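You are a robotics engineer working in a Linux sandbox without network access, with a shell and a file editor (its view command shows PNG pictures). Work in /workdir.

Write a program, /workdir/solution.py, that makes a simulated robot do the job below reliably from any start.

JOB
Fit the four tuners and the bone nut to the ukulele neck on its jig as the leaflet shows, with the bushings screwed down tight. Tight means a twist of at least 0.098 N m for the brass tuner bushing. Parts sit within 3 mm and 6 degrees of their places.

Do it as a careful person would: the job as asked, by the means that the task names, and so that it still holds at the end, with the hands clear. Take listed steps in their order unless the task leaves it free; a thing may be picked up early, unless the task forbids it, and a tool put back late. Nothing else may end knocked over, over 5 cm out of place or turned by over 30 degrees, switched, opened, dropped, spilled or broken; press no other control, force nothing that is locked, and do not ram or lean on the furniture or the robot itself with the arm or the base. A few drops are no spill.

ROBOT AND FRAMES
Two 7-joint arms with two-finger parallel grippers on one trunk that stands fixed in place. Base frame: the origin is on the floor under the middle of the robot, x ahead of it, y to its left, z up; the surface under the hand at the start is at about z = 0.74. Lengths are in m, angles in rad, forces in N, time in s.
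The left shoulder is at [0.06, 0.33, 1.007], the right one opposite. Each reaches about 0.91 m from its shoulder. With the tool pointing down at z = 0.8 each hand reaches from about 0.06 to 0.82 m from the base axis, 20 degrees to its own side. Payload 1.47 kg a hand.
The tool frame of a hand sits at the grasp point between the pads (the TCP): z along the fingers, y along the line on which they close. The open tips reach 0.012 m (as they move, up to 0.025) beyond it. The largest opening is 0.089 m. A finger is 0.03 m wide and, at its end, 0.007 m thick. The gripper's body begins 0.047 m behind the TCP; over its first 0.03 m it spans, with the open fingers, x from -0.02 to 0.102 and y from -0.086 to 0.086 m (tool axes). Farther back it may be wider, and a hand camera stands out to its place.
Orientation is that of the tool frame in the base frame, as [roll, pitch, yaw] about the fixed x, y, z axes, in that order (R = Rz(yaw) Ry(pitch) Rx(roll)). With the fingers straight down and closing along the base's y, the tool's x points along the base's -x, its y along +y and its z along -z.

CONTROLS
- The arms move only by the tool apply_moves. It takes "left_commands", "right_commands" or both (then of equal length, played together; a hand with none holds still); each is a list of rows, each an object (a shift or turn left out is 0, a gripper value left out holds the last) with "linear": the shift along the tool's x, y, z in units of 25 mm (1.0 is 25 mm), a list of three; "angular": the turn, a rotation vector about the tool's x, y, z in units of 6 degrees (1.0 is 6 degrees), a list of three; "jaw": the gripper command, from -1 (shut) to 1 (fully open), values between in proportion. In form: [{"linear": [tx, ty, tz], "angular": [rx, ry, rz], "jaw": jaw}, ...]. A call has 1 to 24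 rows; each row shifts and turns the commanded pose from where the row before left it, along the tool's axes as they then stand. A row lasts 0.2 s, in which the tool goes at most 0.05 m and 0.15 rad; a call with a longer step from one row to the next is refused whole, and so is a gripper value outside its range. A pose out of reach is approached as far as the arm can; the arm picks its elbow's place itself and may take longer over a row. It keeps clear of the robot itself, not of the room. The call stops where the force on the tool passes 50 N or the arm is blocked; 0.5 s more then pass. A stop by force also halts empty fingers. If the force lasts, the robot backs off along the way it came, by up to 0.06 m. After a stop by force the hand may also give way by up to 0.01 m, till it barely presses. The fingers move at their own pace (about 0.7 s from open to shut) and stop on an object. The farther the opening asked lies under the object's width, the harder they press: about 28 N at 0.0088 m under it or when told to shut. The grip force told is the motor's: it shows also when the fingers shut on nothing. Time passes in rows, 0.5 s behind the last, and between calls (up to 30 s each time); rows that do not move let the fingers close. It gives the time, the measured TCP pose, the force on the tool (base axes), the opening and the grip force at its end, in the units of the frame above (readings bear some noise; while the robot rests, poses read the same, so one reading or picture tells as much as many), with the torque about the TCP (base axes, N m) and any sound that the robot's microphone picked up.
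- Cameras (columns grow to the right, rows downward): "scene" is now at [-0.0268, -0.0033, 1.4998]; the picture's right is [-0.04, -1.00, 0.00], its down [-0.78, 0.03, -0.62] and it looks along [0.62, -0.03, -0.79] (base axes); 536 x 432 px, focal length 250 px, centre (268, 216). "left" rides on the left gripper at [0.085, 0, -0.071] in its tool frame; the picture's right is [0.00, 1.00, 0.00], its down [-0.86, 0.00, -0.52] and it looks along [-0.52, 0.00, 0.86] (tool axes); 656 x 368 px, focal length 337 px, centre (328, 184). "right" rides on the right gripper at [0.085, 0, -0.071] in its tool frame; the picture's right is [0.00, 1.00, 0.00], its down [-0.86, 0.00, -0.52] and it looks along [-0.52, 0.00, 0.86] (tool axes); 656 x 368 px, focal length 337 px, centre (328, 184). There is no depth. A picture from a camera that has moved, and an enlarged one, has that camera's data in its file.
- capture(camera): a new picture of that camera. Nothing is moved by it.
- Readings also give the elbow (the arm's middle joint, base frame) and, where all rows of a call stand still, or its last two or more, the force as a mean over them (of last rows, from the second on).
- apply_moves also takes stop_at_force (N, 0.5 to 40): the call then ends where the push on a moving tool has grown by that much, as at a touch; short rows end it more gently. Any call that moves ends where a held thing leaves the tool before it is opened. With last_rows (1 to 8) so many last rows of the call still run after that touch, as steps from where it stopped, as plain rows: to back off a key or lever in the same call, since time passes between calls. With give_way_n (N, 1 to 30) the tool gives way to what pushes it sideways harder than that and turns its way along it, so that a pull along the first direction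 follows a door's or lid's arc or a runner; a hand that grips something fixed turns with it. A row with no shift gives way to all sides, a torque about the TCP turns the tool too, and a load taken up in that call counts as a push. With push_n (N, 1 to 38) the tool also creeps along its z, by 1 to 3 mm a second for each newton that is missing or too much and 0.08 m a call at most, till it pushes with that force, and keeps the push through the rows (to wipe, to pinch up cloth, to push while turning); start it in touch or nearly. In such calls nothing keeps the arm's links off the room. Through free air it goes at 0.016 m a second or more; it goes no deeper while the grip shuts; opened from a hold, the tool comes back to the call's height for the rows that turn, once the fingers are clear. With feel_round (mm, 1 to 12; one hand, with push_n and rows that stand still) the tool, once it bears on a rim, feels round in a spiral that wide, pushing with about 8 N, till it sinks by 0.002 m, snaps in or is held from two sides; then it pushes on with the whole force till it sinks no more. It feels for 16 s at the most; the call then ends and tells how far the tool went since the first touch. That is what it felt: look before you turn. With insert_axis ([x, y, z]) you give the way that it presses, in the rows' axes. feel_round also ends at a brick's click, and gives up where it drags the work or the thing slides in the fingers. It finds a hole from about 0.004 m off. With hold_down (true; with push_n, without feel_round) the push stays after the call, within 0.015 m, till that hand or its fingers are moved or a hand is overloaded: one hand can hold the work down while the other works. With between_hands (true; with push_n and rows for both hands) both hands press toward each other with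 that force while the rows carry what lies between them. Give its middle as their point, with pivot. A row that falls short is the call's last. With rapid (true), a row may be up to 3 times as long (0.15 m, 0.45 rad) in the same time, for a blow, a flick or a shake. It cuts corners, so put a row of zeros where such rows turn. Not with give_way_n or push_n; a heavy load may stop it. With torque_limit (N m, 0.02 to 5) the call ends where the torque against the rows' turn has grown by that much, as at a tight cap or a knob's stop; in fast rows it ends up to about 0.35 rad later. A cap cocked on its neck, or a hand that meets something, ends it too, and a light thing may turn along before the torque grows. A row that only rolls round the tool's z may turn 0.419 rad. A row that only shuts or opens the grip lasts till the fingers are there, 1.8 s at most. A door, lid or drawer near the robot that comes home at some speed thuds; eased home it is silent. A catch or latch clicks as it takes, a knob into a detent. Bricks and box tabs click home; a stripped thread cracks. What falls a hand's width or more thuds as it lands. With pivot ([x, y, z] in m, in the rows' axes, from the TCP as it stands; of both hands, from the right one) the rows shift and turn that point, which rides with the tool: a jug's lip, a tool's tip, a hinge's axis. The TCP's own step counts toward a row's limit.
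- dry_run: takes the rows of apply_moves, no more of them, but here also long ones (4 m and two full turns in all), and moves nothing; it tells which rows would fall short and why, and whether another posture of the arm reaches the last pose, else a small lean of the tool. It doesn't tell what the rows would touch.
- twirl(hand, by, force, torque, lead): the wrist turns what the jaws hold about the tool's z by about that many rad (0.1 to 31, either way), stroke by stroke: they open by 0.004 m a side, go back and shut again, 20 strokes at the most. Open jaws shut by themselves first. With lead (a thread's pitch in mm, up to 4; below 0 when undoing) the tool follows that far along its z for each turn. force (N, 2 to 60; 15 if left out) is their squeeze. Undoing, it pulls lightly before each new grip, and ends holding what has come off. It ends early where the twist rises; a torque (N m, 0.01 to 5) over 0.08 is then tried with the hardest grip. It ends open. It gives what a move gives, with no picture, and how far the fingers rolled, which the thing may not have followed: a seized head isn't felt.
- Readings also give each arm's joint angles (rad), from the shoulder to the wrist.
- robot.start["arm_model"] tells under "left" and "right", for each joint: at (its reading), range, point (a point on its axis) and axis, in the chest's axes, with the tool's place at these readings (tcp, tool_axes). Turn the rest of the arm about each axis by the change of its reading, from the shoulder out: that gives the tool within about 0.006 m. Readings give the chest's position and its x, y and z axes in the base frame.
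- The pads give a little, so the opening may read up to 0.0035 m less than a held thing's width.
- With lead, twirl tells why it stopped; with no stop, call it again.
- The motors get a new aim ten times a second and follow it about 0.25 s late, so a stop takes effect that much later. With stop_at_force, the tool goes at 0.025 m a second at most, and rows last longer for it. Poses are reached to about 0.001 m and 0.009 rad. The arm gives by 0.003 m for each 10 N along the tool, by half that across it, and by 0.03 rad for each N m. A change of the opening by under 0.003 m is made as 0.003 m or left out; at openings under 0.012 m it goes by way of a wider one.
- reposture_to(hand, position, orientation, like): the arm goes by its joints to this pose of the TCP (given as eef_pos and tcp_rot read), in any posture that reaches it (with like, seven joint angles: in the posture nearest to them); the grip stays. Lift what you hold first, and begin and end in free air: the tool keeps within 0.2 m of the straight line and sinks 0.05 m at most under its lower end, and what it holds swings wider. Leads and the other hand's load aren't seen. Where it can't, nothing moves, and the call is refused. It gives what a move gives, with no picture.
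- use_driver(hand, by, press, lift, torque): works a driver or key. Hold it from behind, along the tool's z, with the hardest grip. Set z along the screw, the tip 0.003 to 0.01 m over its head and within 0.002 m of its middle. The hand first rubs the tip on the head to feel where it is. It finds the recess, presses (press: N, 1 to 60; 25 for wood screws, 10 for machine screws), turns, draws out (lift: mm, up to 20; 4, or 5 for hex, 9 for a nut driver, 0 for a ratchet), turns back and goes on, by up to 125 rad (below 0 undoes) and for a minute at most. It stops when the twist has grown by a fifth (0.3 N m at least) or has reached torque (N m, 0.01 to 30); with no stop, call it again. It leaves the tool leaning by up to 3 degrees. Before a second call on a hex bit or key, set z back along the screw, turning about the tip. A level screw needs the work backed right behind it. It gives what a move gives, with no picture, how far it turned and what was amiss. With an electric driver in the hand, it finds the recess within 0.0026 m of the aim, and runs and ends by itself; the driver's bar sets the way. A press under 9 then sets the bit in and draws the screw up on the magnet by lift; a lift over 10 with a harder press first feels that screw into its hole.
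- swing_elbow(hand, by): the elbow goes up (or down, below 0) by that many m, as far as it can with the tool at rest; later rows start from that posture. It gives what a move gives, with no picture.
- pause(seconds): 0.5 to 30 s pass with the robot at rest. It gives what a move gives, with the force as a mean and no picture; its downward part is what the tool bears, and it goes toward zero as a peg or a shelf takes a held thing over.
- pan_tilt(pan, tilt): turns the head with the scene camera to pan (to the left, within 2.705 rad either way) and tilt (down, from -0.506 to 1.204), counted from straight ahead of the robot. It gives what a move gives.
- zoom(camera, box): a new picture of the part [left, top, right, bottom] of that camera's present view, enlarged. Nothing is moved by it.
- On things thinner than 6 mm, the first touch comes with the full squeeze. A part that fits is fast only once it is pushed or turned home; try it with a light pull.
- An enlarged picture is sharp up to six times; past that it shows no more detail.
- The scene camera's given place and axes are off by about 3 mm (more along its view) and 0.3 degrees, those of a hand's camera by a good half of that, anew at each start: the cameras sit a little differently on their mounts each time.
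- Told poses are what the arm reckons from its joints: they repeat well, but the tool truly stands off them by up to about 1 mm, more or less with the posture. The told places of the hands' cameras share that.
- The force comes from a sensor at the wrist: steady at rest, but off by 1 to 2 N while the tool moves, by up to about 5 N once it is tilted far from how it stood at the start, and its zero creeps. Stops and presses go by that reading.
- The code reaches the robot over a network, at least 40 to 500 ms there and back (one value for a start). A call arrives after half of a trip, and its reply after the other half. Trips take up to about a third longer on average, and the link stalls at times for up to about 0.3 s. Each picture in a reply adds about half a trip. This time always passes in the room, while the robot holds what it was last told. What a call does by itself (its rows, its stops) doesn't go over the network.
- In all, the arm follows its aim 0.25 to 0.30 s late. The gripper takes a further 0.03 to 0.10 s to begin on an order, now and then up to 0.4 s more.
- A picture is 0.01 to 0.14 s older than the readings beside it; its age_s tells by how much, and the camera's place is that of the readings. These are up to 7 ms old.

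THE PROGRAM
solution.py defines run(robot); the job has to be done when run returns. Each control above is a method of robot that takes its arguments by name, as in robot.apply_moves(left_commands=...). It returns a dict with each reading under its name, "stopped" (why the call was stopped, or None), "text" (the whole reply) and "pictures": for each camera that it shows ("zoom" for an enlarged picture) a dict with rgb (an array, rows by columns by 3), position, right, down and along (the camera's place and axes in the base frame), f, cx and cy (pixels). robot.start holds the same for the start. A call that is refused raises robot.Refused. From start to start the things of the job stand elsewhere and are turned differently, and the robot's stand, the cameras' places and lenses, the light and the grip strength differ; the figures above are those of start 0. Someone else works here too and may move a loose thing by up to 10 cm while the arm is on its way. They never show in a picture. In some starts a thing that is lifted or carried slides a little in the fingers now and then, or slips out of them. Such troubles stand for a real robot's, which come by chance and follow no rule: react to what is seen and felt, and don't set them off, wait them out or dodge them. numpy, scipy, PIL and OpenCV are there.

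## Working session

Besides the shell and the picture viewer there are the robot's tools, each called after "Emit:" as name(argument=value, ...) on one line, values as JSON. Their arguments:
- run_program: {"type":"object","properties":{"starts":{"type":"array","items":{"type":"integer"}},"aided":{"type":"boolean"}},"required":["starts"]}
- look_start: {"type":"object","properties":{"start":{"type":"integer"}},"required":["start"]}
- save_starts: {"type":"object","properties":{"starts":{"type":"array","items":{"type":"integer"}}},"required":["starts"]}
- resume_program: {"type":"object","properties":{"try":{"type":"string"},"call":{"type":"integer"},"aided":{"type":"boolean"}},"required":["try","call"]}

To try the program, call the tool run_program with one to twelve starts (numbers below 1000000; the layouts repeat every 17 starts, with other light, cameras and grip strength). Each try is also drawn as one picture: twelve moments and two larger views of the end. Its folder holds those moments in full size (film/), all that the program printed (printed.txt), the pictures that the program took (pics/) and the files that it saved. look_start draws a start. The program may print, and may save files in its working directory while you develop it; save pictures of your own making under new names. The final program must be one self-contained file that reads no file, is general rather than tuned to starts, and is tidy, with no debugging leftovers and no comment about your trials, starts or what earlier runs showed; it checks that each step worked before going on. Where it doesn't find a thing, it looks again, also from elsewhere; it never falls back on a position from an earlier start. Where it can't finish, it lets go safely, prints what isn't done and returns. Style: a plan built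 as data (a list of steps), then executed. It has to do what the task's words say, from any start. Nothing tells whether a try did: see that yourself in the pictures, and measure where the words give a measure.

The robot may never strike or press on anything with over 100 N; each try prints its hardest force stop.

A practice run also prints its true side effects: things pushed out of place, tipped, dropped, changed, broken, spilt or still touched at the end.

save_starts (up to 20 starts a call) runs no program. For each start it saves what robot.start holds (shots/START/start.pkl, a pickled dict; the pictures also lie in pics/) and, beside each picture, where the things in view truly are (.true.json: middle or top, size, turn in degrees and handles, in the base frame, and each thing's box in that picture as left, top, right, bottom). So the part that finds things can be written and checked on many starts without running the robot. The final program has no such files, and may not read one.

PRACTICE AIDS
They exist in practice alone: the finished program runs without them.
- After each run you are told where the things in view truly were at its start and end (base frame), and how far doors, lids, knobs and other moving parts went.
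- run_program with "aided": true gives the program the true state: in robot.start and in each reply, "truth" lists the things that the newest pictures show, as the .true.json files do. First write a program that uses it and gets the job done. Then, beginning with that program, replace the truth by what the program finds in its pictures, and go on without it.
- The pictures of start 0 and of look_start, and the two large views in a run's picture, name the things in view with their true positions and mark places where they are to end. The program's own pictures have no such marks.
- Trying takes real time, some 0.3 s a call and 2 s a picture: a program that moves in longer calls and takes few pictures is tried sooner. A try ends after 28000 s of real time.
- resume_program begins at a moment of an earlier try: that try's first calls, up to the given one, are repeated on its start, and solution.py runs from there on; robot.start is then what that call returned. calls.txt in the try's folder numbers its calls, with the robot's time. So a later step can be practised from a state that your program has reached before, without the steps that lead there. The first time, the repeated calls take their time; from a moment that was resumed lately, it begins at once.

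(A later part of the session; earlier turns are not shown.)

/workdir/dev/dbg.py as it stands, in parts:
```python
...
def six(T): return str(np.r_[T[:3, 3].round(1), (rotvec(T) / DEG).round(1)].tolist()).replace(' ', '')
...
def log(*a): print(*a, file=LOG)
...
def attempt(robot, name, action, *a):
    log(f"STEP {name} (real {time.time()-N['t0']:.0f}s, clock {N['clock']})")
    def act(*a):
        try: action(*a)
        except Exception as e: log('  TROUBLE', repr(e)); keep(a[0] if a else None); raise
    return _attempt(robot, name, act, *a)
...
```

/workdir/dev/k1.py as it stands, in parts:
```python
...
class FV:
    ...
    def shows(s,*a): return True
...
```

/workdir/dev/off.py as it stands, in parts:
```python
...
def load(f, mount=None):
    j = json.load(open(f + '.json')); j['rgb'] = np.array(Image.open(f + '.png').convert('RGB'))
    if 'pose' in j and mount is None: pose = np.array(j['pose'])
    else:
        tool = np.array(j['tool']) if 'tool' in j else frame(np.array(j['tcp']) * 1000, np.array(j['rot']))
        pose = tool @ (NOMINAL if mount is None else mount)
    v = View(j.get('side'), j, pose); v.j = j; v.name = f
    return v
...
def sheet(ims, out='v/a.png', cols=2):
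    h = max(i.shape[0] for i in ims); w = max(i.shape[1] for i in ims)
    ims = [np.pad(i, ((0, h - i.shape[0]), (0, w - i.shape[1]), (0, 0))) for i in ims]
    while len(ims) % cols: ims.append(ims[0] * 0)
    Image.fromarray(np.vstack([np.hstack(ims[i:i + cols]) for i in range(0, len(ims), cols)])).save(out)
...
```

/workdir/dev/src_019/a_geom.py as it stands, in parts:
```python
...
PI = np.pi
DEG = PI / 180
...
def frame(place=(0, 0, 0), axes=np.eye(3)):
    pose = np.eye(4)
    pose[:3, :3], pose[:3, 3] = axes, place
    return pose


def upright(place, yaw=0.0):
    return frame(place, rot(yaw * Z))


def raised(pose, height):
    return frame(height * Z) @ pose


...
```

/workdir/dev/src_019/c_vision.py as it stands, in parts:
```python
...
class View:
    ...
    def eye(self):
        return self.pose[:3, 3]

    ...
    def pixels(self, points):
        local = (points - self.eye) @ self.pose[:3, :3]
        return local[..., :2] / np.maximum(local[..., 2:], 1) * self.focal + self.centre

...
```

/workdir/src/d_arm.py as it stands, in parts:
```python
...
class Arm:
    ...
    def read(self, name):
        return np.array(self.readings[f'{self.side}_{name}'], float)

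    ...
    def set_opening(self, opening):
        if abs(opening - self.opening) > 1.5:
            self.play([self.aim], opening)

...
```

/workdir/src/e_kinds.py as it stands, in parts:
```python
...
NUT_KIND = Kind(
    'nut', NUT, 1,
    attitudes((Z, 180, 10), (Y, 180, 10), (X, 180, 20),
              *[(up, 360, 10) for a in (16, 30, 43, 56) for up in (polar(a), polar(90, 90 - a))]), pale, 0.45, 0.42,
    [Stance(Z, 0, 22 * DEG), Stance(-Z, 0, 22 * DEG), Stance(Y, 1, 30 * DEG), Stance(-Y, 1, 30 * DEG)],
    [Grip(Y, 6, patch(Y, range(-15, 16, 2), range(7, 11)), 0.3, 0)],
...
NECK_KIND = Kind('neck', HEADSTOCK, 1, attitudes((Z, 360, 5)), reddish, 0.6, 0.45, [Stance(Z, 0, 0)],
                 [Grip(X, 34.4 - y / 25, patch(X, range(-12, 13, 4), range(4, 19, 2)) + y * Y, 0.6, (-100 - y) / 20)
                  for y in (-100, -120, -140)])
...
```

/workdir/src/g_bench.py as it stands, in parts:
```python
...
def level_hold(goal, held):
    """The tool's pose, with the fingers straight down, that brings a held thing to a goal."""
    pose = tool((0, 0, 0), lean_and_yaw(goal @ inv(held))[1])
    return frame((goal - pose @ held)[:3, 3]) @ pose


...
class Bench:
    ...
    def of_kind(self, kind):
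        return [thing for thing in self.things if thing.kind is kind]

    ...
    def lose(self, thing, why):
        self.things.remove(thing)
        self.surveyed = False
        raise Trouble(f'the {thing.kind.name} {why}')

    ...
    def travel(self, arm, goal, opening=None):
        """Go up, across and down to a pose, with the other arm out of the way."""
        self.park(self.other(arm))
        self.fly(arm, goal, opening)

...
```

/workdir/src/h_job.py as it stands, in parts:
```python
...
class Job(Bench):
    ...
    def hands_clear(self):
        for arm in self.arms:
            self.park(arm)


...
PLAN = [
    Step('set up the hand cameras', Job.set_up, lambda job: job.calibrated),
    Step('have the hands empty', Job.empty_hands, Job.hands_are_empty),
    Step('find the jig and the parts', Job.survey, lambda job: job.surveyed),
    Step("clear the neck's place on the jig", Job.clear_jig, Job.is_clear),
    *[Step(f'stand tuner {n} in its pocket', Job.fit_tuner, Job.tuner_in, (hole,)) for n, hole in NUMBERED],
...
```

```bash
cd /workdir && cat > dev/x1.py <<'E'
RNG = np.random.default_rng(int(time.time()))
P = {'neck': np.eye(4), 'nut': np.eye(4), 'drop': None}
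_lower2, _aim = Job.lower, Job.aim_at
def lower2(self, arm, goal, *a):
    k = arm.load.thing.kind.name
    return _lower2(self, arm, goal @ P.get(k, np.eye(4)), *a)
def aim2(self, arm, goal, hover, *a):
    if arm.load.thing.kind is NECK_KIND and P['drop'] is not None:
        x, P['drop'] = P['drop'], None
        self.travel(arm, raised(level_hold(goal @ frame(x * X), arm.load.held), hover + 5))
        log('  DROP', x); arm.set_opening(60); thing, arm.load = arm.load.thing, None
        self.lose(thing, 'was dropped')
    return _aim(self, arm, goal, hover, *a)
Job.lower, Job.aim_at = lower2, aim2
def go(robot, job, plan):
    tries = Counter()
    def open_steps():
        return (step for step in plan if job.jig is None and step.arguments or not step.is_done(job, *step.arguments))
    while (step := next(open_steps(), None)) and tries[step.name] < 5:
        tries[step.name] += 1
        attempt(robot, step.name, step.action, job, *step.arguments)
    return step is None
def run(robot):
    job = Job(robot)
    if not go(robot, job, PLAN[:9]): return
    for i in range(4):
        for t in job.things: t.fixed = False
        a = RNG.uniform(0, 2 * PI)
        P['neck'] = upright((1.3 * np.cos(a), 1.3 * np.sin(a), 0), RNG.normal(0, .3) * DEG); log('  PERT neck', six(P['neck']))
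        if i == 3: P['neck'] = np.eye(4); P['drop'] = RNG.uniform(-95, -15)
        if not go(robot, job, PLAN[:9]): return
    if not go(robot, job, PLAN[:-1]): return
    for i in range(6):
        job.of_kind(NUT_KIND)[0].fixed = False
        P['nut'] = upright((0, RNG.normal(0, .8), 0), RNG.normal(0, .6) * DEG); log('  PERT nut', six(P['nut']))
        if i == 5: P['nut'] = np.eye(4)
        if not go(robot, job, PLAN[:-1]): return
    print(go(robot, job, PLAN)); job.hands_clear()
E
cat dev/build.py; python3 dev/build.py dev/dbg.py dev/x1.py
```

```text
import glob,sys
src=''.join(open(f).read() for f in sorted(glob.glob('/workdir/src/*.py')))
for f in sys.argv[1:]: src+='\n\n'+open(f).read()
open('/workdir/solution.py','w').write(src); compile(src,'s','exec'); print(len(src.splitlines()),'lines')
1980 lines
```

Emit:
run_program(starts=[9,3,11])

```text
start 9: the program ran to its end; ended at 2950 s after 1683 calls; force stops 0; side effects: none; picture: runs/020_start9/film.png
truly, at the start (base frame, m): ukulele tuner middle [0.558, 0.174, 0.778], turned -180.0 degrees; ukulele tuner middle [0.558, 0.099, 0.778], turned -180.0 degrees; ukulele tuner middle [0.558, 0.024, 0.778], turned -180.0 degrees; ukulele tuner middle [0.656, 0.011, 0.778], turned 106.0 degrees; ukulele neck middle [0.495, 0.113, 0.777], turned -90.0 degrees; white bone nut middle [0.634, -0.088, 0.763], turned -110.0 degrees; brass tuner bushing middle [0.656, 0.256, 0.764], turned 139.0 degrees; brass tuner bushing middle [0.695, -0.1, 0.746], turned 79.0 degrees; brass tuner bushing middle [0.603, 0.166, 0.764], turned 98.0 degrees; brass baseplate middle [0.5, -0.202, 0.747], turned -90.0 degrees; wound coil middle [0.585, -0.192, 0.746], turned -90.0 degrees; wound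 coil middle [0.643, -0.192, 0.746], turned -90.0 degrees; polishing cloth middle [0.544, 0.43, 0.76], its own corners [[0.553, 0.39, 0.741], [0.618, 0.45, 0.741], [0.565, 0.371, 0.765], [0.422, 0.464, 0.741]], 22% lying open; tuner jig board middle [0.575, 0.112, 0.755], turned -90.0 degrees; cream pickup cover middle [0.72, -0.197, 0.752], turned -90.0 degrees
truly, at the end (base frame, m): ukulele tuner middle [0.583, 0.271, 0.777], turned 90.0 degrees; ukulele tuner middle [0.645, 0.225, 0.778], turned -90.0 degrees; ukulele tuner middle [0.646, 0.27, 0.778], turned -92.0 degrees; ukulele tuner middle [0.585, 0.224, 0.778], turned 90.0 degrees; ukulele neck middle [0.495, 0.113, 0.777], turned -90.0 degrees; white bone nut middle [0.338, 0.063, 0.745], turned -30.0 degrees; brass tuner bushing middle [0.385, 0.222, 0.746], turned 180.0 degrees; brass tuner bushing middle [0.695, -0.1, 0.746], turned 79.0 degrees; brass tuner bushing middle [0.385, 0.102, 0.746], turned -120.0 degrees; tuner jig board middle [0.575, 0.112, 0.755], turned -90.0 degrees; polishing cloth middle [0.544, 0.43, 0.76], its own corners [[0.553, 0.39, 0.741], [0.618, 0.45, 0.741], [0.565, 0.371, 0.765], [0.422, 0.464, 0.741]], 22% lying open; wax tin middle [0.74, 0.393, 0.76], turned -90.0 degrees; ukulele neck leaflet middle [0.823, 0.088, 0.873], turned -90.0 degrees; white spray cap middle [0.74, 0.478, 0.759], turned -90.0 degrees; lemon oil middle [0.825, 0.388, 0.778], turned -90.0 degrees; brass baseplate middle [0.5, -0.202, 0.747], turned -90.0 degrees
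lay the neck over the posts: the neck was dropped
stand tuner 3 in its pocket: no loose tuner was found
stand tuner 3 in its pocket: no loose tuner was found
stand tuner 3 in its pocket: no loose tuner was found
clear the neck's place on the jig: the tuner could not be reached by the fingers
stand tuner 3 in its pocket: no loose tuner was found

start 3: the program ran to its end; ended at 2566 s after 1346 calls; force stops 0; side effects: none; picture: runs/020_start3/film.png
truly, at the start (base frame, m): ukulele tuner middle [0.558, 0.024, 0.778], turned -180.0 degrees; ukulele tuner middle [0.584, -0.076, 0.778], turned 175.0 degrees; ukulele tuner middle [0.408, -0.072, 0.76], turned -131.0 degrees; ukulele tuner middle [0.713, -0.11, 0.76], turned -127.0 degrees; ukulele neck middle [0.495, -0.037, 0.777], turned -90.0 degrees; white bone nut middle [0.626, -0.023, 0.763], turned -107.0 degrees; brass tuner bushing middle [0.697, -0.175, 0.746], turned -120.0 degrees; brass tuner bushing middle [0.618, -0.072, 0.764], turned 143.0 degrees; brass tuner bushing middle [0.633, -0.222, 0.764], turned 46.0 degrees; brass tuner bushing middle [0.679, -0.028, 0.764], turned 24.0 degrees; tuner jig board middle [0.575, -0.038, 0.755], turned -90.0 degrees; polishing cloth middle [0.544, 0.28, 0.76], its own corners [[0.553, 0.24, 0.741], [0.618, 0.3, 0.741], [0.565, 0.221, 0.765], [0.422, 0.314, 0.741]], 22% lying open; wax tin middle [0.74, 0.243, 0.76], turned -90.0 degrees; brass baseplate middle [0.5, -0.352, 0.747], turned -90.0 degrees; white spray cap middle [0.74, 0.328, 0.759], turned -90.0 degrees; ukulele neck leaflet middle [0.865, -0.052, 0.873], turned -91.0 degrees
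truly, at the end (base frame, m): ukulele tuner middle [0.581, 0.075, 0.777], turned 89.0 degrees; ukulele tuner middle [0.646, 0.075, 0.778], turned -89.0 degrees; ukulele tuner middle [0.645, 0.121, 0.778], turned -90.0 degrees; ukulele neck middle [0.573, -0.036, 0.785], turned -89.0 degrees; white bone nut middle [0.415, 0.112, 0.745], turned -41.0 degrees; brass tuner bushing middle [0.697, -0.175, 0.746], turned -120.0 degrees; brass tuner bushing middle [0.384, 0.073, 0.746], turned 30.0 degrees; brass tuner bushing middle [0.34, -0.087, 0.746], turned 170.0 degrees; brass tuner bushing middle [0.679, -0.028, 0.764], turned 24.0 degrees; polishing cloth middle [0.544, 0.28, 0.76], its own corners [[0.553, 0.24, 0.741], [0.618, 0.3, 0.741], [0.565, 0.221, 0.765], [0.422, 0.314, 0.741]], 22% lying open; brass baseplate middle [0.5, -0.352, 0.747], turned -90.0 degrees; wound coil middle [0.585, -0.342, 0.746], turned -90.0 degrees; wound coil middle [0.643, -0.342, 0.746], turned -90.0 degrees; black tone knob middle [0.538, 0.522, 0.756], turned -90.0 degrees; cream pickup cover middle [0.72, -0.347, 0.752], turned -90.0 degrees; white spray cap middle [0.74, 0.328, 0.759], turned -90.0 degrees
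clear the neck's place on the jig: the nut slipped in the fingers
have the hands empty: the nut has fallen
stand tuner 4 in its pocket: the tuner slipped in the fingers
have the hands empty: the tuner has fallen
lay the neck over the posts: the neck slipped in the fingers
have the hands empty: the neck has fallen
lay the neck over the posts: the neck was dropped
stand tuner 3 in its pocket: no loose tuner was found
stand tuner 3 in its pocket: no loose tuner was found
stand tuner 3 in its pocket: no loose tuner was found
find the jig and the parts: the jig was not found
find the jig and the parts: the jig was not found

start 11: the program ran to its end; ended at 3583 s after 1817 calls; force stops 0; side effects: none; picture: runs/020_start11/film.png
truly, at the start (base frame, m): ukulele tuner middle [0.473, -0.043, 0.76], turned 64.0 degrees; ukulele tuner middle [0.603, -0.138, 0.778], turned 10.0 degrees; ukulele tuner middle [0.62, 0.044, 0.778], turned -45.0 degrees; ukulele tuner middle [0.691, -0.115, 0.778], turned 77.0 degrees; ukulele neck middle [0.545, -0.037, 0.777], turned -90.0 degrees; white bone nut middle [0.734, -0.018, 0.763], turned -34.0 degrees; brass tuner bushing middle [0.719, 0.058, 0.764], turned -74.0 degrees; brass tuner bushing middle [0.665, -0.034, 0.764], turned 142.0 degrees; brass tuner bushing middle [0.685, 0.009, 0.764], turned 75.0 degrees; brass tuner bushing middle [0.724, -0.24, 0.764], turned -83.0 degrees; polishing cloth middle [0.594, 0.28, 0.76], its own corners [[0.603, 0.24, 0.741], [0.668, 0.3, 0.741], [0.615, 0.221, 0.765], [0.472, 0.314, 0.741]], 22% lying open; brass baseplate middle [0.55, -0.352, 0.747], turned -90.0 degrees; tuner jig board middle [0.625, -0.038, 0.755], turned -90.0 degrees; wound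 coil middle [0.635, -0.342, 0.746], turned -90.0 degrees; wound coil middle [0.693, -0.342, 0.746], turned -90.0 degrees; wax tin middle [0.79, 0.243, 0.76], turned -90.0 degrees
truly, at the end (base frame, m): ukulele tuner middle [0.695, 0.121, 0.778], turned -90.0 degrees; ukulele tuner middle [0.633, 0.075, 0.777], turned 90.0 degrees; ukulele tuner middle [0.633, 0.121, 0.777], turned 89.0 degrees; ukulele tuner middle [0.696, 0.075, 0.778], turned -90.0 degrees; ukulele neck middle [0.613, -0.036, 0.776], turned -90.0 degrees; brass tuner bushing middle [0.391, -0.068, 0.746], turned 31.0 degrees; brass tuner bushing middle [0.389, 0.073, 0.746], turned -90.0 degrees; brass tuner bushing middle [0.449, 0.093, 0.746], turned -91.0 degrees; brass tuner bushing middle [0.724, -0.24, 0.764], turned -83.0 degrees; tuner jig board middle [0.625, -0.038, 0.755], turned -90.0 degrees; polishing cloth middle [0.594, 0.28, 0.76], its own corners [[0.603, 0.24, 0.741], [0.668, 0.3, 0.741], [0.615, 0.221, 0.765], [0.472, 0.314, 0.741]], 22% lying open; wax tin middle [0.79, 0.243, 0.76], turned -90.0 degrees; black tone knob middle [0.588, 0.522, 0.756], turned -90.0 degrees; white spray cap middle [0.79, 0.328, 0.759], turned -90.0 degrees; ukulele neck leaflet middle [0.888, -0.057, 0.873], turned -84.0 degrees; knurled cap nut middle [0.65, 0.52, 0.754], turned -90.0 degrees
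clear the neck's place on the jig: the bushing slipped in the fingers
have the hands empty: the bushing has fallen
lay the neck over the posts: the neck was dropped
stand tuner 3 in its pocket: no loose tuner was found
stand tuner 3 in its pocket: no loose tuner was found
stand tuner 3 in its pocket: no loose tuner was found
stand tuner 3 in its pocket: no loose tuner was found
stand tuner 3 in its pocket: no loose tuner was found
```

```bash
cd /workdir; for r in 020_start9 020_start3 020_start11; do echo == $r; sed -n '/STEP lay the neck/,$p' runs/$r/log.txt | grep -E "^STEP|PERT|DROP|  lower|TROUBLE|take neck|fit lay_neck|examine neck|detect neck|fit take" | sed 's/ (real.*//' | cut -c1-150 | head -75; done
```

```text
== 020_start9
STEP lay the neck over the posts
  take neck [495.3 247.8 768. ] yaw 0 tilt 0 by left cost 1.4 w 38.4 o 46 lean 0 off 0 bite 12.3 then None
    fit take p070 0.84 n447 d[0.3,-0.4,0.0,0.0,-0.0,-0.1] -> [495.6 247.3 768. ] yaw 0 tilt 0
  lower -0.4 [0.6,-1.0,-0.4,-0.2,-0.0,-0.1]
    fit lay_neck p072,p073 0.68 n1097 d[0.8,-0.7,0.0,-0.3,0.2,-0.2] -> [615.7 247.3 770.4] yaw -0 tilt 0
    fit lay_neck p072,p073 0.67 n1097 d[0.8,-0.8,-0.0,-0.0,0.0,-0.2] -> [615.7 247.2 770.4] yaw -0 tilt 0
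  PERT neck [0.2,-1.3,0.0,0.0,0.0,-0.2]
STEP clear the neck's place on the jig
  take neck [615.7 247.2 770.4] yaw -0 tilt 0 by left cost 1.4 w 38.4 o 46 lean 0 off 0 bite 12.3 then None
    fit take p074 0.81 n443 d[0.3,-0.3,-0.0,-0.0,0.0,0.0] -> [616.  246.9 770.4] yaw -0 tilt 0
  examine neck [495. 236. 776.] -> True [495.  237.  777.3] yaw -0 tilt 0
STEP lay the neck over the posts
  take neck [495.  248.7 768. ] yaw -0 tilt 0 by left cost 1.4 w 38.4 o 46 lean 0 off 0 bite 12.3 then None
    fit take p079 0.85 n447 d[-0.2,-0.1,0.0,0.0,-0.0,0.1] -> [494.8 248.5 768. ] yaw -0 tilt 0
  lower 3.7 [1.1,-0.3,3.7,-0.1,-0.6,-0.0]
  lower rub -0.4 [1.4,-1.8,-0.4,-0.2,-0.3,-0.3]
    fit lay_neck p081,p082 0.63 n1092 d[0.9,-1.2,1.0,-0.0,0.1,-0.1] -> [615.8 246.8 771.4] yaw -0 tilt 0
    fit lay_neck p081,p082 0.65 n1094 d[1.1,-1.6,0.0,-0.0,0.0,-0.3] -> [616.  246.4 770.4] yaw -0 tilt 0
  PERT neck [-0.8,1.0,0.0,0.0,0.0,0.2]
STEP clear the neck's place on the jig
  take neck [616.  246.4 770.4] yaw -0 tilt 0 by left cost 1.4 w 38.4 o 46 lean 0 off -0 bite 12.3 then None
    fit take p083 0.82 n442 d[0.3,-0.4,0.0,0.0,-0.0,-0.1] -> [616.3 246.1 770.4] yaw -0 tilt 0
  examine neck [496. 236. 777.] -> True [496.  236.4 777.3] yaw -0 tilt 0
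STEP lay the neck over the posts
  take neck [496.1 248.1 768. ] yaw -0 tilt 0 by left cost 1.4 w 38.4 o 46 lean 0 off -0 bite 12.2 then None
    fit take p088 0.84 n444 d[-0.0,-0.3,0.0,0.0,-0.0,0.0] -> [496.1 247.8 768. ] yaw -0 tilt 0
  lower -0.4 [0.9,-0.8,-0.4,-0.0,0.1,-0.3]
    fit lay_neck p090,p091 0.69 n1094 d[0.9,0.2,0.1,-0.2,0.2,-0.2] -> [615.8 248.2 770.5] yaw -0 tilt 0
    fit lay_neck p090,p091 0.69 n1096 d[1.0,0.1,-0.0,-0.0,0.0,-0.2] -> [615.9 248.2 770.4] yaw -0 tilt 0
  PERT neck [-1.3,-0.3,0.0,0.0,0.0,-0.0]
STEP clear the neck's place on the jig
  take neck [615.9 248.2 770.4] yaw -0 tilt 0 by left cost 1.4 w 38.4 o 46 lean 0 off -0 bite 12.3 then None
    fit take p092 0.81 n441 d[-0.1,-0.2,0.0,0.0,0.0,0.0] -> [615.7 247.9 770.4] yaw -0 tilt 0
  examine neck [496. 236. 777.] -> True [496.8 236.2 777.3] yaw -0 tilt 0
STEP lay the neck over the posts
  take neck [496.8 247.9 768. ] yaw -0 tilt 0 by left cost 1.4 w 38.4 o 46 lean 0 off -0 bite 12.2 then None
    fit take p097 0.84 n445 d[-0.4,-0.4,0.0,0.0,-0.0,-0.0] -> [496.5 247.5 768. ] yaw -0 tilt 0
  lower -0.3 [0.8,-0.1,-0.3,-0.1,-0.2,-0.2]
    fit lay_neck p099,p100 0.71 n1094 d[0.3,-0.1,1.0,-0.1,0.1,-0.6] -> [615.2 248.  771.4] yaw -1 tilt 0
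    fit lay_neck p099,p100 0.67 n1094 d[0.4,-0.5,0.0,-0.0,0.0,-0.6] -> [615.3 247.6 770.4] yaw -1 tilt 0
  PERT neck [0.3,-1.3,0.0,0.0,0.0,-0.1]
STEP clear the neck's place on the jig
  take neck [615.3 247.6 770.4] yaw -1 tilt 0 by left cost 1.4 w 38.4 o 46 lean 0 off -0 bite 12.3 then None
    fit take p101 0.81 n442 d[-0.3,-0.1,0.0,0.0,-0.0,0.2] -> [615.  247.5 770.4] yaw -1 tilt 0
  examine neck [497. 236. 777.] -> True [497.1 236.3 777.3] yaw -1 tilt 0
STEP lay the neck over the posts
  take neck [497.2 248.  768. ] yaw -1 tilt 0 by left cost 1.4 w 38.4 o 46 lean 0 off 0 bite 12.2 then None
    fit take p106 0.84 n442 d[0.2,-0.0,0.0,0.0,-0.0,-0.0] -> [497.4 248.  768. ] yaw -1 tilt 0
  DROP -27.43996509127699
  TROUBLE Trouble('the neck was dropped')
STEP find the jig and the parts
    detect neck 5.0s [0.28, 0.24, 0.19, 0.19, 0.17, 0.17]
  examine neck [563. 236. 779.] -> False [563.3 236.  778.7] yaw -1 tilt 2
    detect neck 5.0s [0.26, 0.22, 0.22, 0.18, 0.18, 0.15]
    detect neck 2.6s [0.12, 0.12, 0.12, 0.08, 0.08, 0.07]
    detect neck 3.3s [0.27, 0.23, 0.22, 0.2, 0.11, 0.11]
STEP stand tuner 3 in its pocket
  TROUBLE Trouble('no loose tuner was found')
STEP find the jig and the parts
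    detect neck 4.7s [0.23, 0.21, 0.19, 0.17, 0.17, 0.16]
    detect neck 5.0s [0.26, 0.26, 0.24, 0.22, 0.21, 0.2]
    detect neck 3.2s [0.14, 0.13, 0.11, 0.08, 0.06, 0.06]
    detect neck 3.3s [0.24, 0.24, 0.22, 0.21, 0.21, 0.2]
STEP stand tuner 3 in its pocket
  TROUBLE Trouble('no loose tuner was found')
STEP find the jig and the parts
    detect neck 5.0s [0.24, 0.23, 0.2, 0.19, 0.17, 0.16]
    detect neck 4.6s [0.3, 0.25, 0.24, 0.21, 0.21, 0.2]
  examine neck [562. 236. 771.] -> False [561.9 236.1 771.2] yaw -0 tilt 0
    detect neck 3.2s [0.15, 0.11, 0.07, 0.07, 0.06, 0.06]
    detect neck 3.7s [0.24, 0.22, 0.2, 0.19, 0.19, 0.18]
STEP stand tuner 3 in its pocket
  TROUBLE Trouble('no loose tuner was found')
STEP find the jig and the parts
    detect neck 5.0s [0.21, 0.19, 0.17, 0.17, 0.16, 0.15]
== 020_start3
STEP lay the neck over the posts
  take neck [495.2  96.5 768. ] yaw -0 tilt 0 by right cost 1.4 w 38.4 o 46 lean 0 off 0 bite 12.2 then None
    fit take p105 0.80 n442 d[-0.0,-0.1,0.0,0.0,-0.0,0.2] -> [495.2  96.4 768. ] yaw 0 tilt 0
  TROUBLE Trouble('the neck slipped in the fingers')
STEP have the hands empty
  TROUBLE Trouble('the neck has fallen')
STEP find the jig and the parts
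    detect neck 5.4s [0.52, 0.21, 0.16, 0.16, 0.14, 0.14]
  examine neck [496.  85. 777.] -> True [496.9  85.1 777.3] yaw -1 tilt 0
STEP lay the neck over the posts
  take neck [497.1  96.8 768. ] yaw -1 tilt 0 by left cost 1.4 w 38.4 o 46 lean 0 off 0 bite 12.3 then None
    fit take p122 0.75 n442 d[-0.4,-0.2,0.0,0.0,-0.0,0.2] -> [496.7  96.6 768. ] yaw -1 tilt 0
  lower -0.0 [-0.1,-0.5,-0.0,0.3,-0.1,0.2]
    fit lay_neck p124,p125 0.66 n1015 d[1.0,-0.8,-0.3,0.0,-0.9,0.1] -> [615.5  96.3 770.1] yaw 0 tilt 1
    fit lay_neck p124,p125 0.64 n1014 d[0.9,-0.7,0.0,0.0,-0.0,0.0] -> [615.4  96.5 770.4] yaw 0 tilt 0
  PERT neck [0.2,-1.3,0.0,0.0,0.0,-0.2]
STEP clear the neck's place on the jig
  take neck [615.4  96.5 770.4] yaw 0 tilt 0 by left cost 1.4 w 38.4 o 46 lean 0 off 0 bite 12.2 then None
    fit take p126 0.71 n445 d[-0.1,-0.3,0.0,0.0,-0.0,-0.0] -> [615.2  96.1 770.4] yaw 0 tilt 0
  examine neck [494.  86. 777.] -> True [494.6  87.2 777.3] yaw 0 tilt 0
STEP lay the neck over the posts
  take neck [494.6  98.9 768. ] yaw 0 tilt 0 by left cost 1.4 w 38.4 o 46 lean 0 off 0 bite 12.2 then None
    fit take p131 0.74 n444 d[-0.2,-0.7,0.0,0.0,-0.0,-0.0] -> [494.4  98.2 768. ] yaw 0 tilt 0
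  lower 3.0 [0.2,-0.1,3.0,0.3,0.0,0.2]
  lower rub -0.8 [1.2,-1.6,-0.8,-0.0,-0.1,-0.0]
    fit lay_neck p133,p134 0.65 n1013 d[1.2,-1.3,-0.3,0.0,-1.0,0.2] -> [615.7  95.8 770.1] yaw 0 tilt 1
    fit lay_neck p133,p134 0.63 n1012 d[1.1,-1.3,0.0,0.0,-0.0,0.1] -> [615.6  95.9 770.4] yaw 0 tilt 0
  PERT neck [-0.8,1.0,0.0,0.0,0.0,0.2]
STEP clear the neck's place on the jig
  take neck [615.6  95.9 770.4] yaw 0 tilt 0 by left cost 1.4 w 38.4 o 46 lean 0 off 0 bite 12.2 then None
    fit take p135 0.71 n441 d[0.2,-0.8,0.0,0.0,-0.0,-0.2] -> [615.8  95.1 770.4] yaw -0 tilt 0
  examine neck [494.  86. 777.] -> True [494.2  86.7 777.3] yaw 0 tilt 0
STEP lay the neck over the posts
  take neck [494.2  98.4 768. ] yaw 0 tilt 0 by left cost 1.4 w 38.4 o 46 lean 0 off 0 bite 12.3 then None
    fit take p140 0.74 n447 d[-0.2,-0.8,0.0,0.0,-0.0,-0.0] -> [493.9  97.6 768. ] yaw 0 tilt 0
  lower 0.5 [0.4,-0.6,0.5,0.5,-0.0,0.2]
    fit lay_neck p142,p143 0.66 n1017 d[0.2,0.3,-0.8,0.1,-0.7,0.6] -> [614.7  97.4 769.6] yaw 1 tilt 1
    fit lay_neck p142,p143 0.61 n1014 d[0.2,0.6,-0.0,0.0,-0.0,0.4] -> [614.7  97.8 770.4] yaw 0 tilt 0
  PERT neck [-1.3,-0.3,0.0,0.0,0.0,-0.0]
STEP clear the neck's place on the jig
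  take neck [614.7  97.8 770.4] yaw 0 tilt 0 by left cost 1.4 w 38.4 o 46 lean 0 off 0 bite 12.3 then None
    fit take p144 0.72 n440 d[-0.0,-0.8,0.0,0.0,-0.0,-0.0] -> [614.6  97.  770.4] yaw 0 tilt 0
  examine neck [494.  86. 776.] -> True [495.3  87.4 777.3] yaw 0 tilt 0
STEP lay the neck over the posts
  take neck [495.2  99.1 768. ] yaw 0 tilt 0 by left cost 1.4 w 38.4 o 46 lean 0 off 0 bite 12.3 then None
    fit take p149 0.73 n444 d[-0.5,-0.9,0.0,0.0,-0.0,0.1] -> [494.7  98.2 768. ] yaw 0 tilt 0
  lower 1.0 [0.3,0.5,1.0,0.6,-0.1,0.2]
    fit lay_neck p151,p152 0.61 n1013 d[-0.0,-0.3,-1.1,-0.2,-0.5,-0.3] -> [614.5  96.8 769.3] yaw -0 tilt 1
    fit lay_neck p151,p152 0.56 n1011 d[-0.1,0.1,-0.0,0.0,0.0,-0.4] -> [614.4  97.3 770.4] yaw -0 tilt 0
  PERT neck [0.3,-1.3,0.0,0.0,0.0,-0.1]
STEP clear the neck's place on the jig
  take neck [614.4  97.3 770.4] yaw -0 tilt 0 by left cost 1.4 w 38.4 o 46 lean 0 off 0 bite 12.2 then None
    fit take p153 0.73 n439 d[-0.2,-0.3,0.0,0.0,-0.0,0.2] -> [614.2  96.9 770.4] yaw -0 tilt 0
  examine neck [495.  86. 777.] -> True [494.9  86.4 777.3] yaw 0 tilt 0
STEP lay the neck over the posts
  take neck [494.8  98.1 768. ] yaw 0 tilt 0 by left cost 1.4 w 38.4 o 46 lean 0 off 0 bite 12.2 then None
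    fit take p158 0.74 n446 d[-0.1,-0.6,0.0,0.0,-0.0,0.2] -> [494.7  97.4 768. ] yaw 0 tilt 0
  DROP -27.43996509127699
  TROUBLE Trouble('the neck was dropped')
STEP find the jig and the parts
    detect neck 4.3s [0.17, 0.15, 0.14, 0.14, 0.13, 0.13]
    detect neck 4.4s [0.16, 0.16, 0.15, 0.15, 0.14, 0.12]
    detect neck 3.5s [0.08, 0.07, 0.07, 0.06, 0.06, 0.06]
    detect neck 4.2s [0.14, 0.13, 0.1, 0.1, 0.09, 0.09]
STEP stand tuner 3 in its pocket
  TROUBLE Trouble('no loose tuner was found')
STEP find the jig and the parts
    detect neck 3.8s [0.15, 0.14, 0.13, 0.12, 0.11, 0.1]
    detect neck 4.5s [0.16, 0.16, 0.15, 0.14, 0.14, 0.11]
    detect neck 3.5s [0.11, 0.11, 0.1, 0.09, 0.07, 0.06]
    detect neck 4.6s [0.11, 0.1, 0.09, 0.09, 0.09, 0.09]
STEP stand tuner 3 in its pocket
  TROUBLE Trouble('no loose tuner was found')
STEP find the jig and the parts
    detect neck 4.2s [0.15, 0.14, 0.13, 0.13, 0.11, 0.09]
== 020_start11
STEP lay the neck over the posts
  take neck [545.4  97.  768. ] yaw 0 tilt 0 by left cost 1.4 w 38.4 o 46 lean 0 off -0 bite 12.3 then None
    fit take p093 0.69 n454 d[-0.2,-0.3,0.0,0.0,-0.0,-0.0] -> [545.2  96.7 768. ] yaw -0 tilt 0
  lower 3.9 [0.4,-0.6,3.9,0.2,-0.3,0.0]
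  lower rub -0.1 [0.8,-0.3,-0.1,0.2,-0.3,0.0]
    fit lay_neck p095,p096 0.58 n1288 d[0.5,0.1,-0.1,0.1,0.5,-0.1] -> [666.1  98.  770.3] yaw -0 tilt 1
    fit lay_neck p095,p096 0.57 n1287 d[0.6,0.2,-0.0,-0.0,0.0,-0.0] -> [666.2  98.  770.4] yaw -0 tilt 0
  PERT neck [0.2,-1.3,0.0,0.0,0.0,-0.2]
STEP clear the neck's place on the jig
  take neck [666.2  98.  770.4] yaw -0 tilt 0 by left cost 1.4 w 38.4 o 46 lean 0 off 0 bite 12.2 then None
    fit take p097 0.68 n450 d[0.1,-0.9,0.0,0.0,-0.0,0.1] -> [666.3  97.1 770.4] yaw 0 tilt 0
  examine neck [548.  88. 778.] -> True [547.5  88.4 777.3] yaw -0 tilt 0
STEP lay the neck over the posts
  take neck [547.6 100.1 768. ] yaw -0 tilt 0 by left cost 1.4 w 38.4 o 46 lean 0 off 0 bite 12.2 then None
    fit take p102 0.67 n453 d[-0.3,-0.4,0.0,0.0,-0.0,0.2] -> [547.3  99.6 768. ] yaw 0 tilt 0
  lower 0.4 [-0.2,0.2,0.4,0.3,-0.1,0.1]
    fit lay_neck p104,p105 0.54 n1274 d[-0.1,-0.8,0.5,0.2,0.1,-0.2] -> [665.5  97.  770.9] yaw -0 tilt 0
    fit lay_neck p104,p105 0.55 n1276 d[-0.2,-1.0,-0.0,-0.0,-0.0,-0.1] -> [665.4  96.9 770.4] yaw -0 tilt 0
  PERT neck [-0.8,1.0,0.0,0.0,0.0,0.2]
STEP clear the neck's place on the jig
  take neck [665.4  96.9 770.4] yaw -0 tilt 0 by left cost 1.4 w 38.4 o 46 lean 0 off 0 bite 12.3 then None
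    fit take p106 0.67 n452 d[0.3,-0.5,0.0,0.0,-0.0,-0.1] -> [665.7  96.4 770.4] yaw -0 tilt 0
  examine neck [548.  87. 776.] -> True [548.2  87.8 777.3] yaw -0 tilt 0
STEP lay the neck over the posts
  take neck [548.2  99.6 768. ] yaw -0 tilt 0 by left cost 1.4 w 38.4 o 46 lean 0 off 0 bite 12.2 then None
    fit take p111 0.69 n452 d[0.1,-0.5,0.0,0.0,-0.0,0.1] -> [548.4  99.  768. ] yaw -0 tilt 0
  lower -0.5 [0.5,-0.9,-0.5,-0.1,-0.2,0.1]
    fit lay_neck p113,p114 0.56 n1281 d[-0.4,0.2,-0.1,0.1,0.1,0.0] -> [665.2  98.1 770.3] yaw 0 tilt 0
    fit lay_neck p113,p114 0.56 n1279 d[-0.3,0.3,0.0,0.0,-0.0,0.1] -> [665.3  98.1 770.4] yaw 0 tilt 0
  PERT neck [-1.3,-0.3,0.0,0.0,0.0,-0.0]
STEP clear the neck's place on the jig
  take neck [665.3  98.1 770.4] yaw 0 tilt 0 by left cost 1.4 w 38.4 o 46 lean 0 off 0 bite 12.2 then None
    fit take p115 0.68 n448 d[0.6,-0.8,0.0,0.0,-0.0,-0.0] -> [665.9  97.3 770.4] yaw 0 tilt 0
  examine neck [548.  87. 777.] -> True [546.9  88.4 777.3] yaw 0 tilt 0
STEP lay the neck over the posts
  take neck [546.9 100.2 768. ] yaw 0 tilt 0 by left cost 1.4 w 38.4 o 46 lean 0 off -0 bite 12.2 then None
    fit take p120 0.69 n453 d[0.4,-0.4,0.0,0.0,0.0,0.2] -> [547.3  99.8 768. ] yaw 0 tilt 0
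  lower 0.3 [0.1,-0.3,0.3,0.2,-0.3,0.3]
    fit lay_neck p122,p123 0.56 n1284 d[-1.2,-0.2,0.5,0.9,0.8,-0.0] -> [664.4  97.7 770.9] yaw -0 tilt 1
    fit lay_neck p122,p123 0.55 n1276 d[-1.4,-0.2,0.0,0.0,-0.0,0.3] -> [664.2  97.6 770.4] yaw 0 tilt 0
  PERT neck [0.3,-1.3,0.0,0.0,0.0,-0.1]
STEP clear the neck's place on the jig
  take neck [664.2  97.6 770.4] yaw 0 tilt 0 by left cost 1.4 w 38.4 o 46 lean 0 off 0 bite 12.3 then None
    fit take p124 0.67 n456 d[0.5,-0.6,0.0,0.0,-0.0,-0.1] -> [664.8  97.  770.4] yaw 0 tilt 0
  examine neck [547.  87. 777.] -> True [547.4  87.5 777.3] yaw 0 tilt 0
STEP lay the neck over the posts
  take neck [547.4  99.2 768. ] yaw 0 tilt 0 by left cost 1.4 w 38.4 o 46 lean 0 off 0 bite 12.2 then None
    fit take p129 0.70 n453 d[-0.0,-0.5,0.0,0.0,-0.0,0.2] -> [547.4  98.7 768. ] yaw 0 tilt 0
  DROP -27.43996509127699
  TROUBLE Trouble('the neck was dropped')
STEP find the jig and the parts
    detect neck 4.2s [0.2, 0.19, 0.18, 0.16, 0.16, 0.16]
    detect neck 4.2s [0.23, 0.21, 0.2, 0.18, 0.17, 0.16]
    detect neck 3.3s [0.13, 0.13, 0.11, 0.11, 0.1, 0.1]
    detect neck 4.4s [0.19, 0.19, 0.19, 0.17, 0.16, 0.11]
STEP stand tuner 3 in its pocket
  TROUBLE Trouble('no loose tuner was found')
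STEP find the jig and the parts
    detect neck 4.8s [0.18, 0.18, 0.17, 0.15, 0.15, 0.15]
    detect neck 4.4s [0.23, 0.22, 0.22, 0.21, 0.17, 0.17]
    detect neck 3.2s [0.13, 0.12, 0.08, 0.08, 0.08, 0.07]
    detect neck 4.7s [0.21, 0.19, 0.17, 0.17, 0.15, 0.15]
STEP stand tuner 3 in its pocket
  TROUBLE Trouble('no loose tuner was found')
STEP find the jig and the parts
    detect neck 5.2s [0.19, 0.18, 0.16, 0.16, 0.16, 0.16]
    detect neck 4.9s [0.2, 0.18, 0.17, 0.17, 0.16, 0.16]
    detect neck 3.3s [0.11, 0.11, 0.1, 0.1, 0.08, 0.07]
    detect neck 4.9s [0.18, 0.18, 0.17, 0.17, 0.16, 0.16]
STEP stand tuner 3 in its pocket
  TROUBLE Trouble('no loose tuner was found')
STEP find the jig and the parts
    detect neck 4.5s [0.18, 0.17, 0.17, 0.16, 0.15, 0.15]
    detect neck 4.7s [0.23, 0.22, 0.22, 0.22, 0.2, 0.17]
    detect neck 3.4s [0.13, 0.13, 0.1, 0.1, 0.08, 0.07]
```

```bash
cd /workdir && export OMP_NUM_THREADS=1; for r in 020_start9 020_start3 020_start11; do sed -n '/DROP/,$p' runs/$r/log.txt | grep "pic p" | head -12 | awk '{printf "%s ", $2}'; echo; done; grep -B12 "neck slipped" runs/020_start3/log.txt | cut -c1-150; ls runs/020_start3/film | head -20
```

```text
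p107 p108 p109 p110 p111 p112 p113 p114 p115 p116 p117 p118 
p159 p160 p161 p162 p163 p164 p165 p166 p167 p168 p169 p170 
p130 p131 p132 p133 p134 p135 p136 p137 p138 p139 p140 p141 
      pic p105
    fit take p105 0.80 n442 d[-0.0,-0.1,0.0,0.0,-0.0,0.2] -> [495.2  96.4 768. ] yaw 0 tilt 0
      #442 r apply  at [496.3  -2.8 839.8] yaw -91 lean 0 e [ 0.9  0.8 -1.1] w 45.9 F [-0.3  0.1 -0.2] q[ 0.2 -0.1  0.9] 
      #443 r apply  at [496.5  -2.4 813.1] yaw -91 lean 0 e [ 1.1  1.2 -0.8] w 45.9 F [-0.4  0.2  0. ] q[ 0.2 -0.1  0.8] 
      #444 r pause  at [496.5  -2.4 813.4] yaw -91 lean 0 e [ 1.1  1.2 -0.5] w 45.9 F [-0.4  0.2  0. ] q[ 0.2 -0.1  0.8] 
      #445 r apply  at [495.2  -3.1 813.5] yaw -91 lean 0 e [ 1.   1.7 -0.8] w 45.9 F [-0.2  0.5 -0.1] q[ 0.2 -0.1  0.8] 
      #446 r pause  at [495.1  -3.1 813.5] yaw -91 lean 0 e [ 0.9  1.7 -0.8] w 45.9 F [-0.2  0.6  0. ] q[ 0.2 -0.1  0.8] 
      #447 r apply  at [495.1  -4.4 814.3] yaw -91 lean 0 e [ 0.6  0.9 -0.4] w 45.9 F [-0.5  0.5  0. ] q[ 0.2 -0.1  0.8] 
   !#448 r apply {'stop_at_force': 6} at [495.2  -3.8 791.5] yaw -91 lean 0 e [ 0.7  1.5 -0.2] w 45.9 F [-0.6  0.3 -0.2] q[ 0.1 -0.1  0.7] 
      #449 r pause  at [495.3  -3.8 791.7] yaw -91 lean 0 e [0.8 1.5 0. ] w 45.9 F [-0.5  0.4  0.1] q[ 0.1 -0.1  0.7] 
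      #450 r apply  at [495.3  -3.8 791.7] yaw -90 lean 0 e [0.8 1.5 0. ] w 38.4 F [-0.6  0.5  0. ] q[ 0.1 -0.1  0.7] 
   !#451 r apply  at [495.4  -4.3 816. ] yaw -90 lean 0 e [ 0.9  1.  -0.7] w 0.0 F [ 0.1  0.8 -0.1] q[ 0.1 -0.1  0.8] stopped in row 4 (right hand): t
  TROUBLE Trouble('the neck slipped in the fingers')
00_0s.png
01_43s.png
02_125s.png
03_248s.png
04_400s.png
05_577s.png
06_894s.png
07_1223s.png
08_1509s.png
09_1766s.png
10_2218s.png
11_2566s.png
```

```bash
cd /workdir && export OMP_NUM_THREADS=1; python3 - <<'E'
exec(open('/workdir/dev/off.py').read())
ims=[]
for r,ns in [('020_start9',range(107,121)),('020_start3',range(159,171)),('020_start11',range(130,142))]:
    c=[]
    for n in ns:
        v=load(f'runs/{r}/p{n:03d}'); p=np.array({'020_start9':[580,245,775],'020_start3':[580,97,775],'020_start11':[630,97,775]}[r],float)
        if v.shows(p,40): c.append((norm(v.pixels(p)-(328,184)),n,v))
    c.sort(key=lambda t:t[0]); print(r,[n for _,n,_ in c]); ims+=[v.rgb for _,_,v in c[:2]]
sheet(ims,'v/a.png',2)
E
```

```text
020_start9 [111, 120, 119, 108, 109]
020_start3 [163, 160, 161]
020_start11 [134, 131, 132]
```

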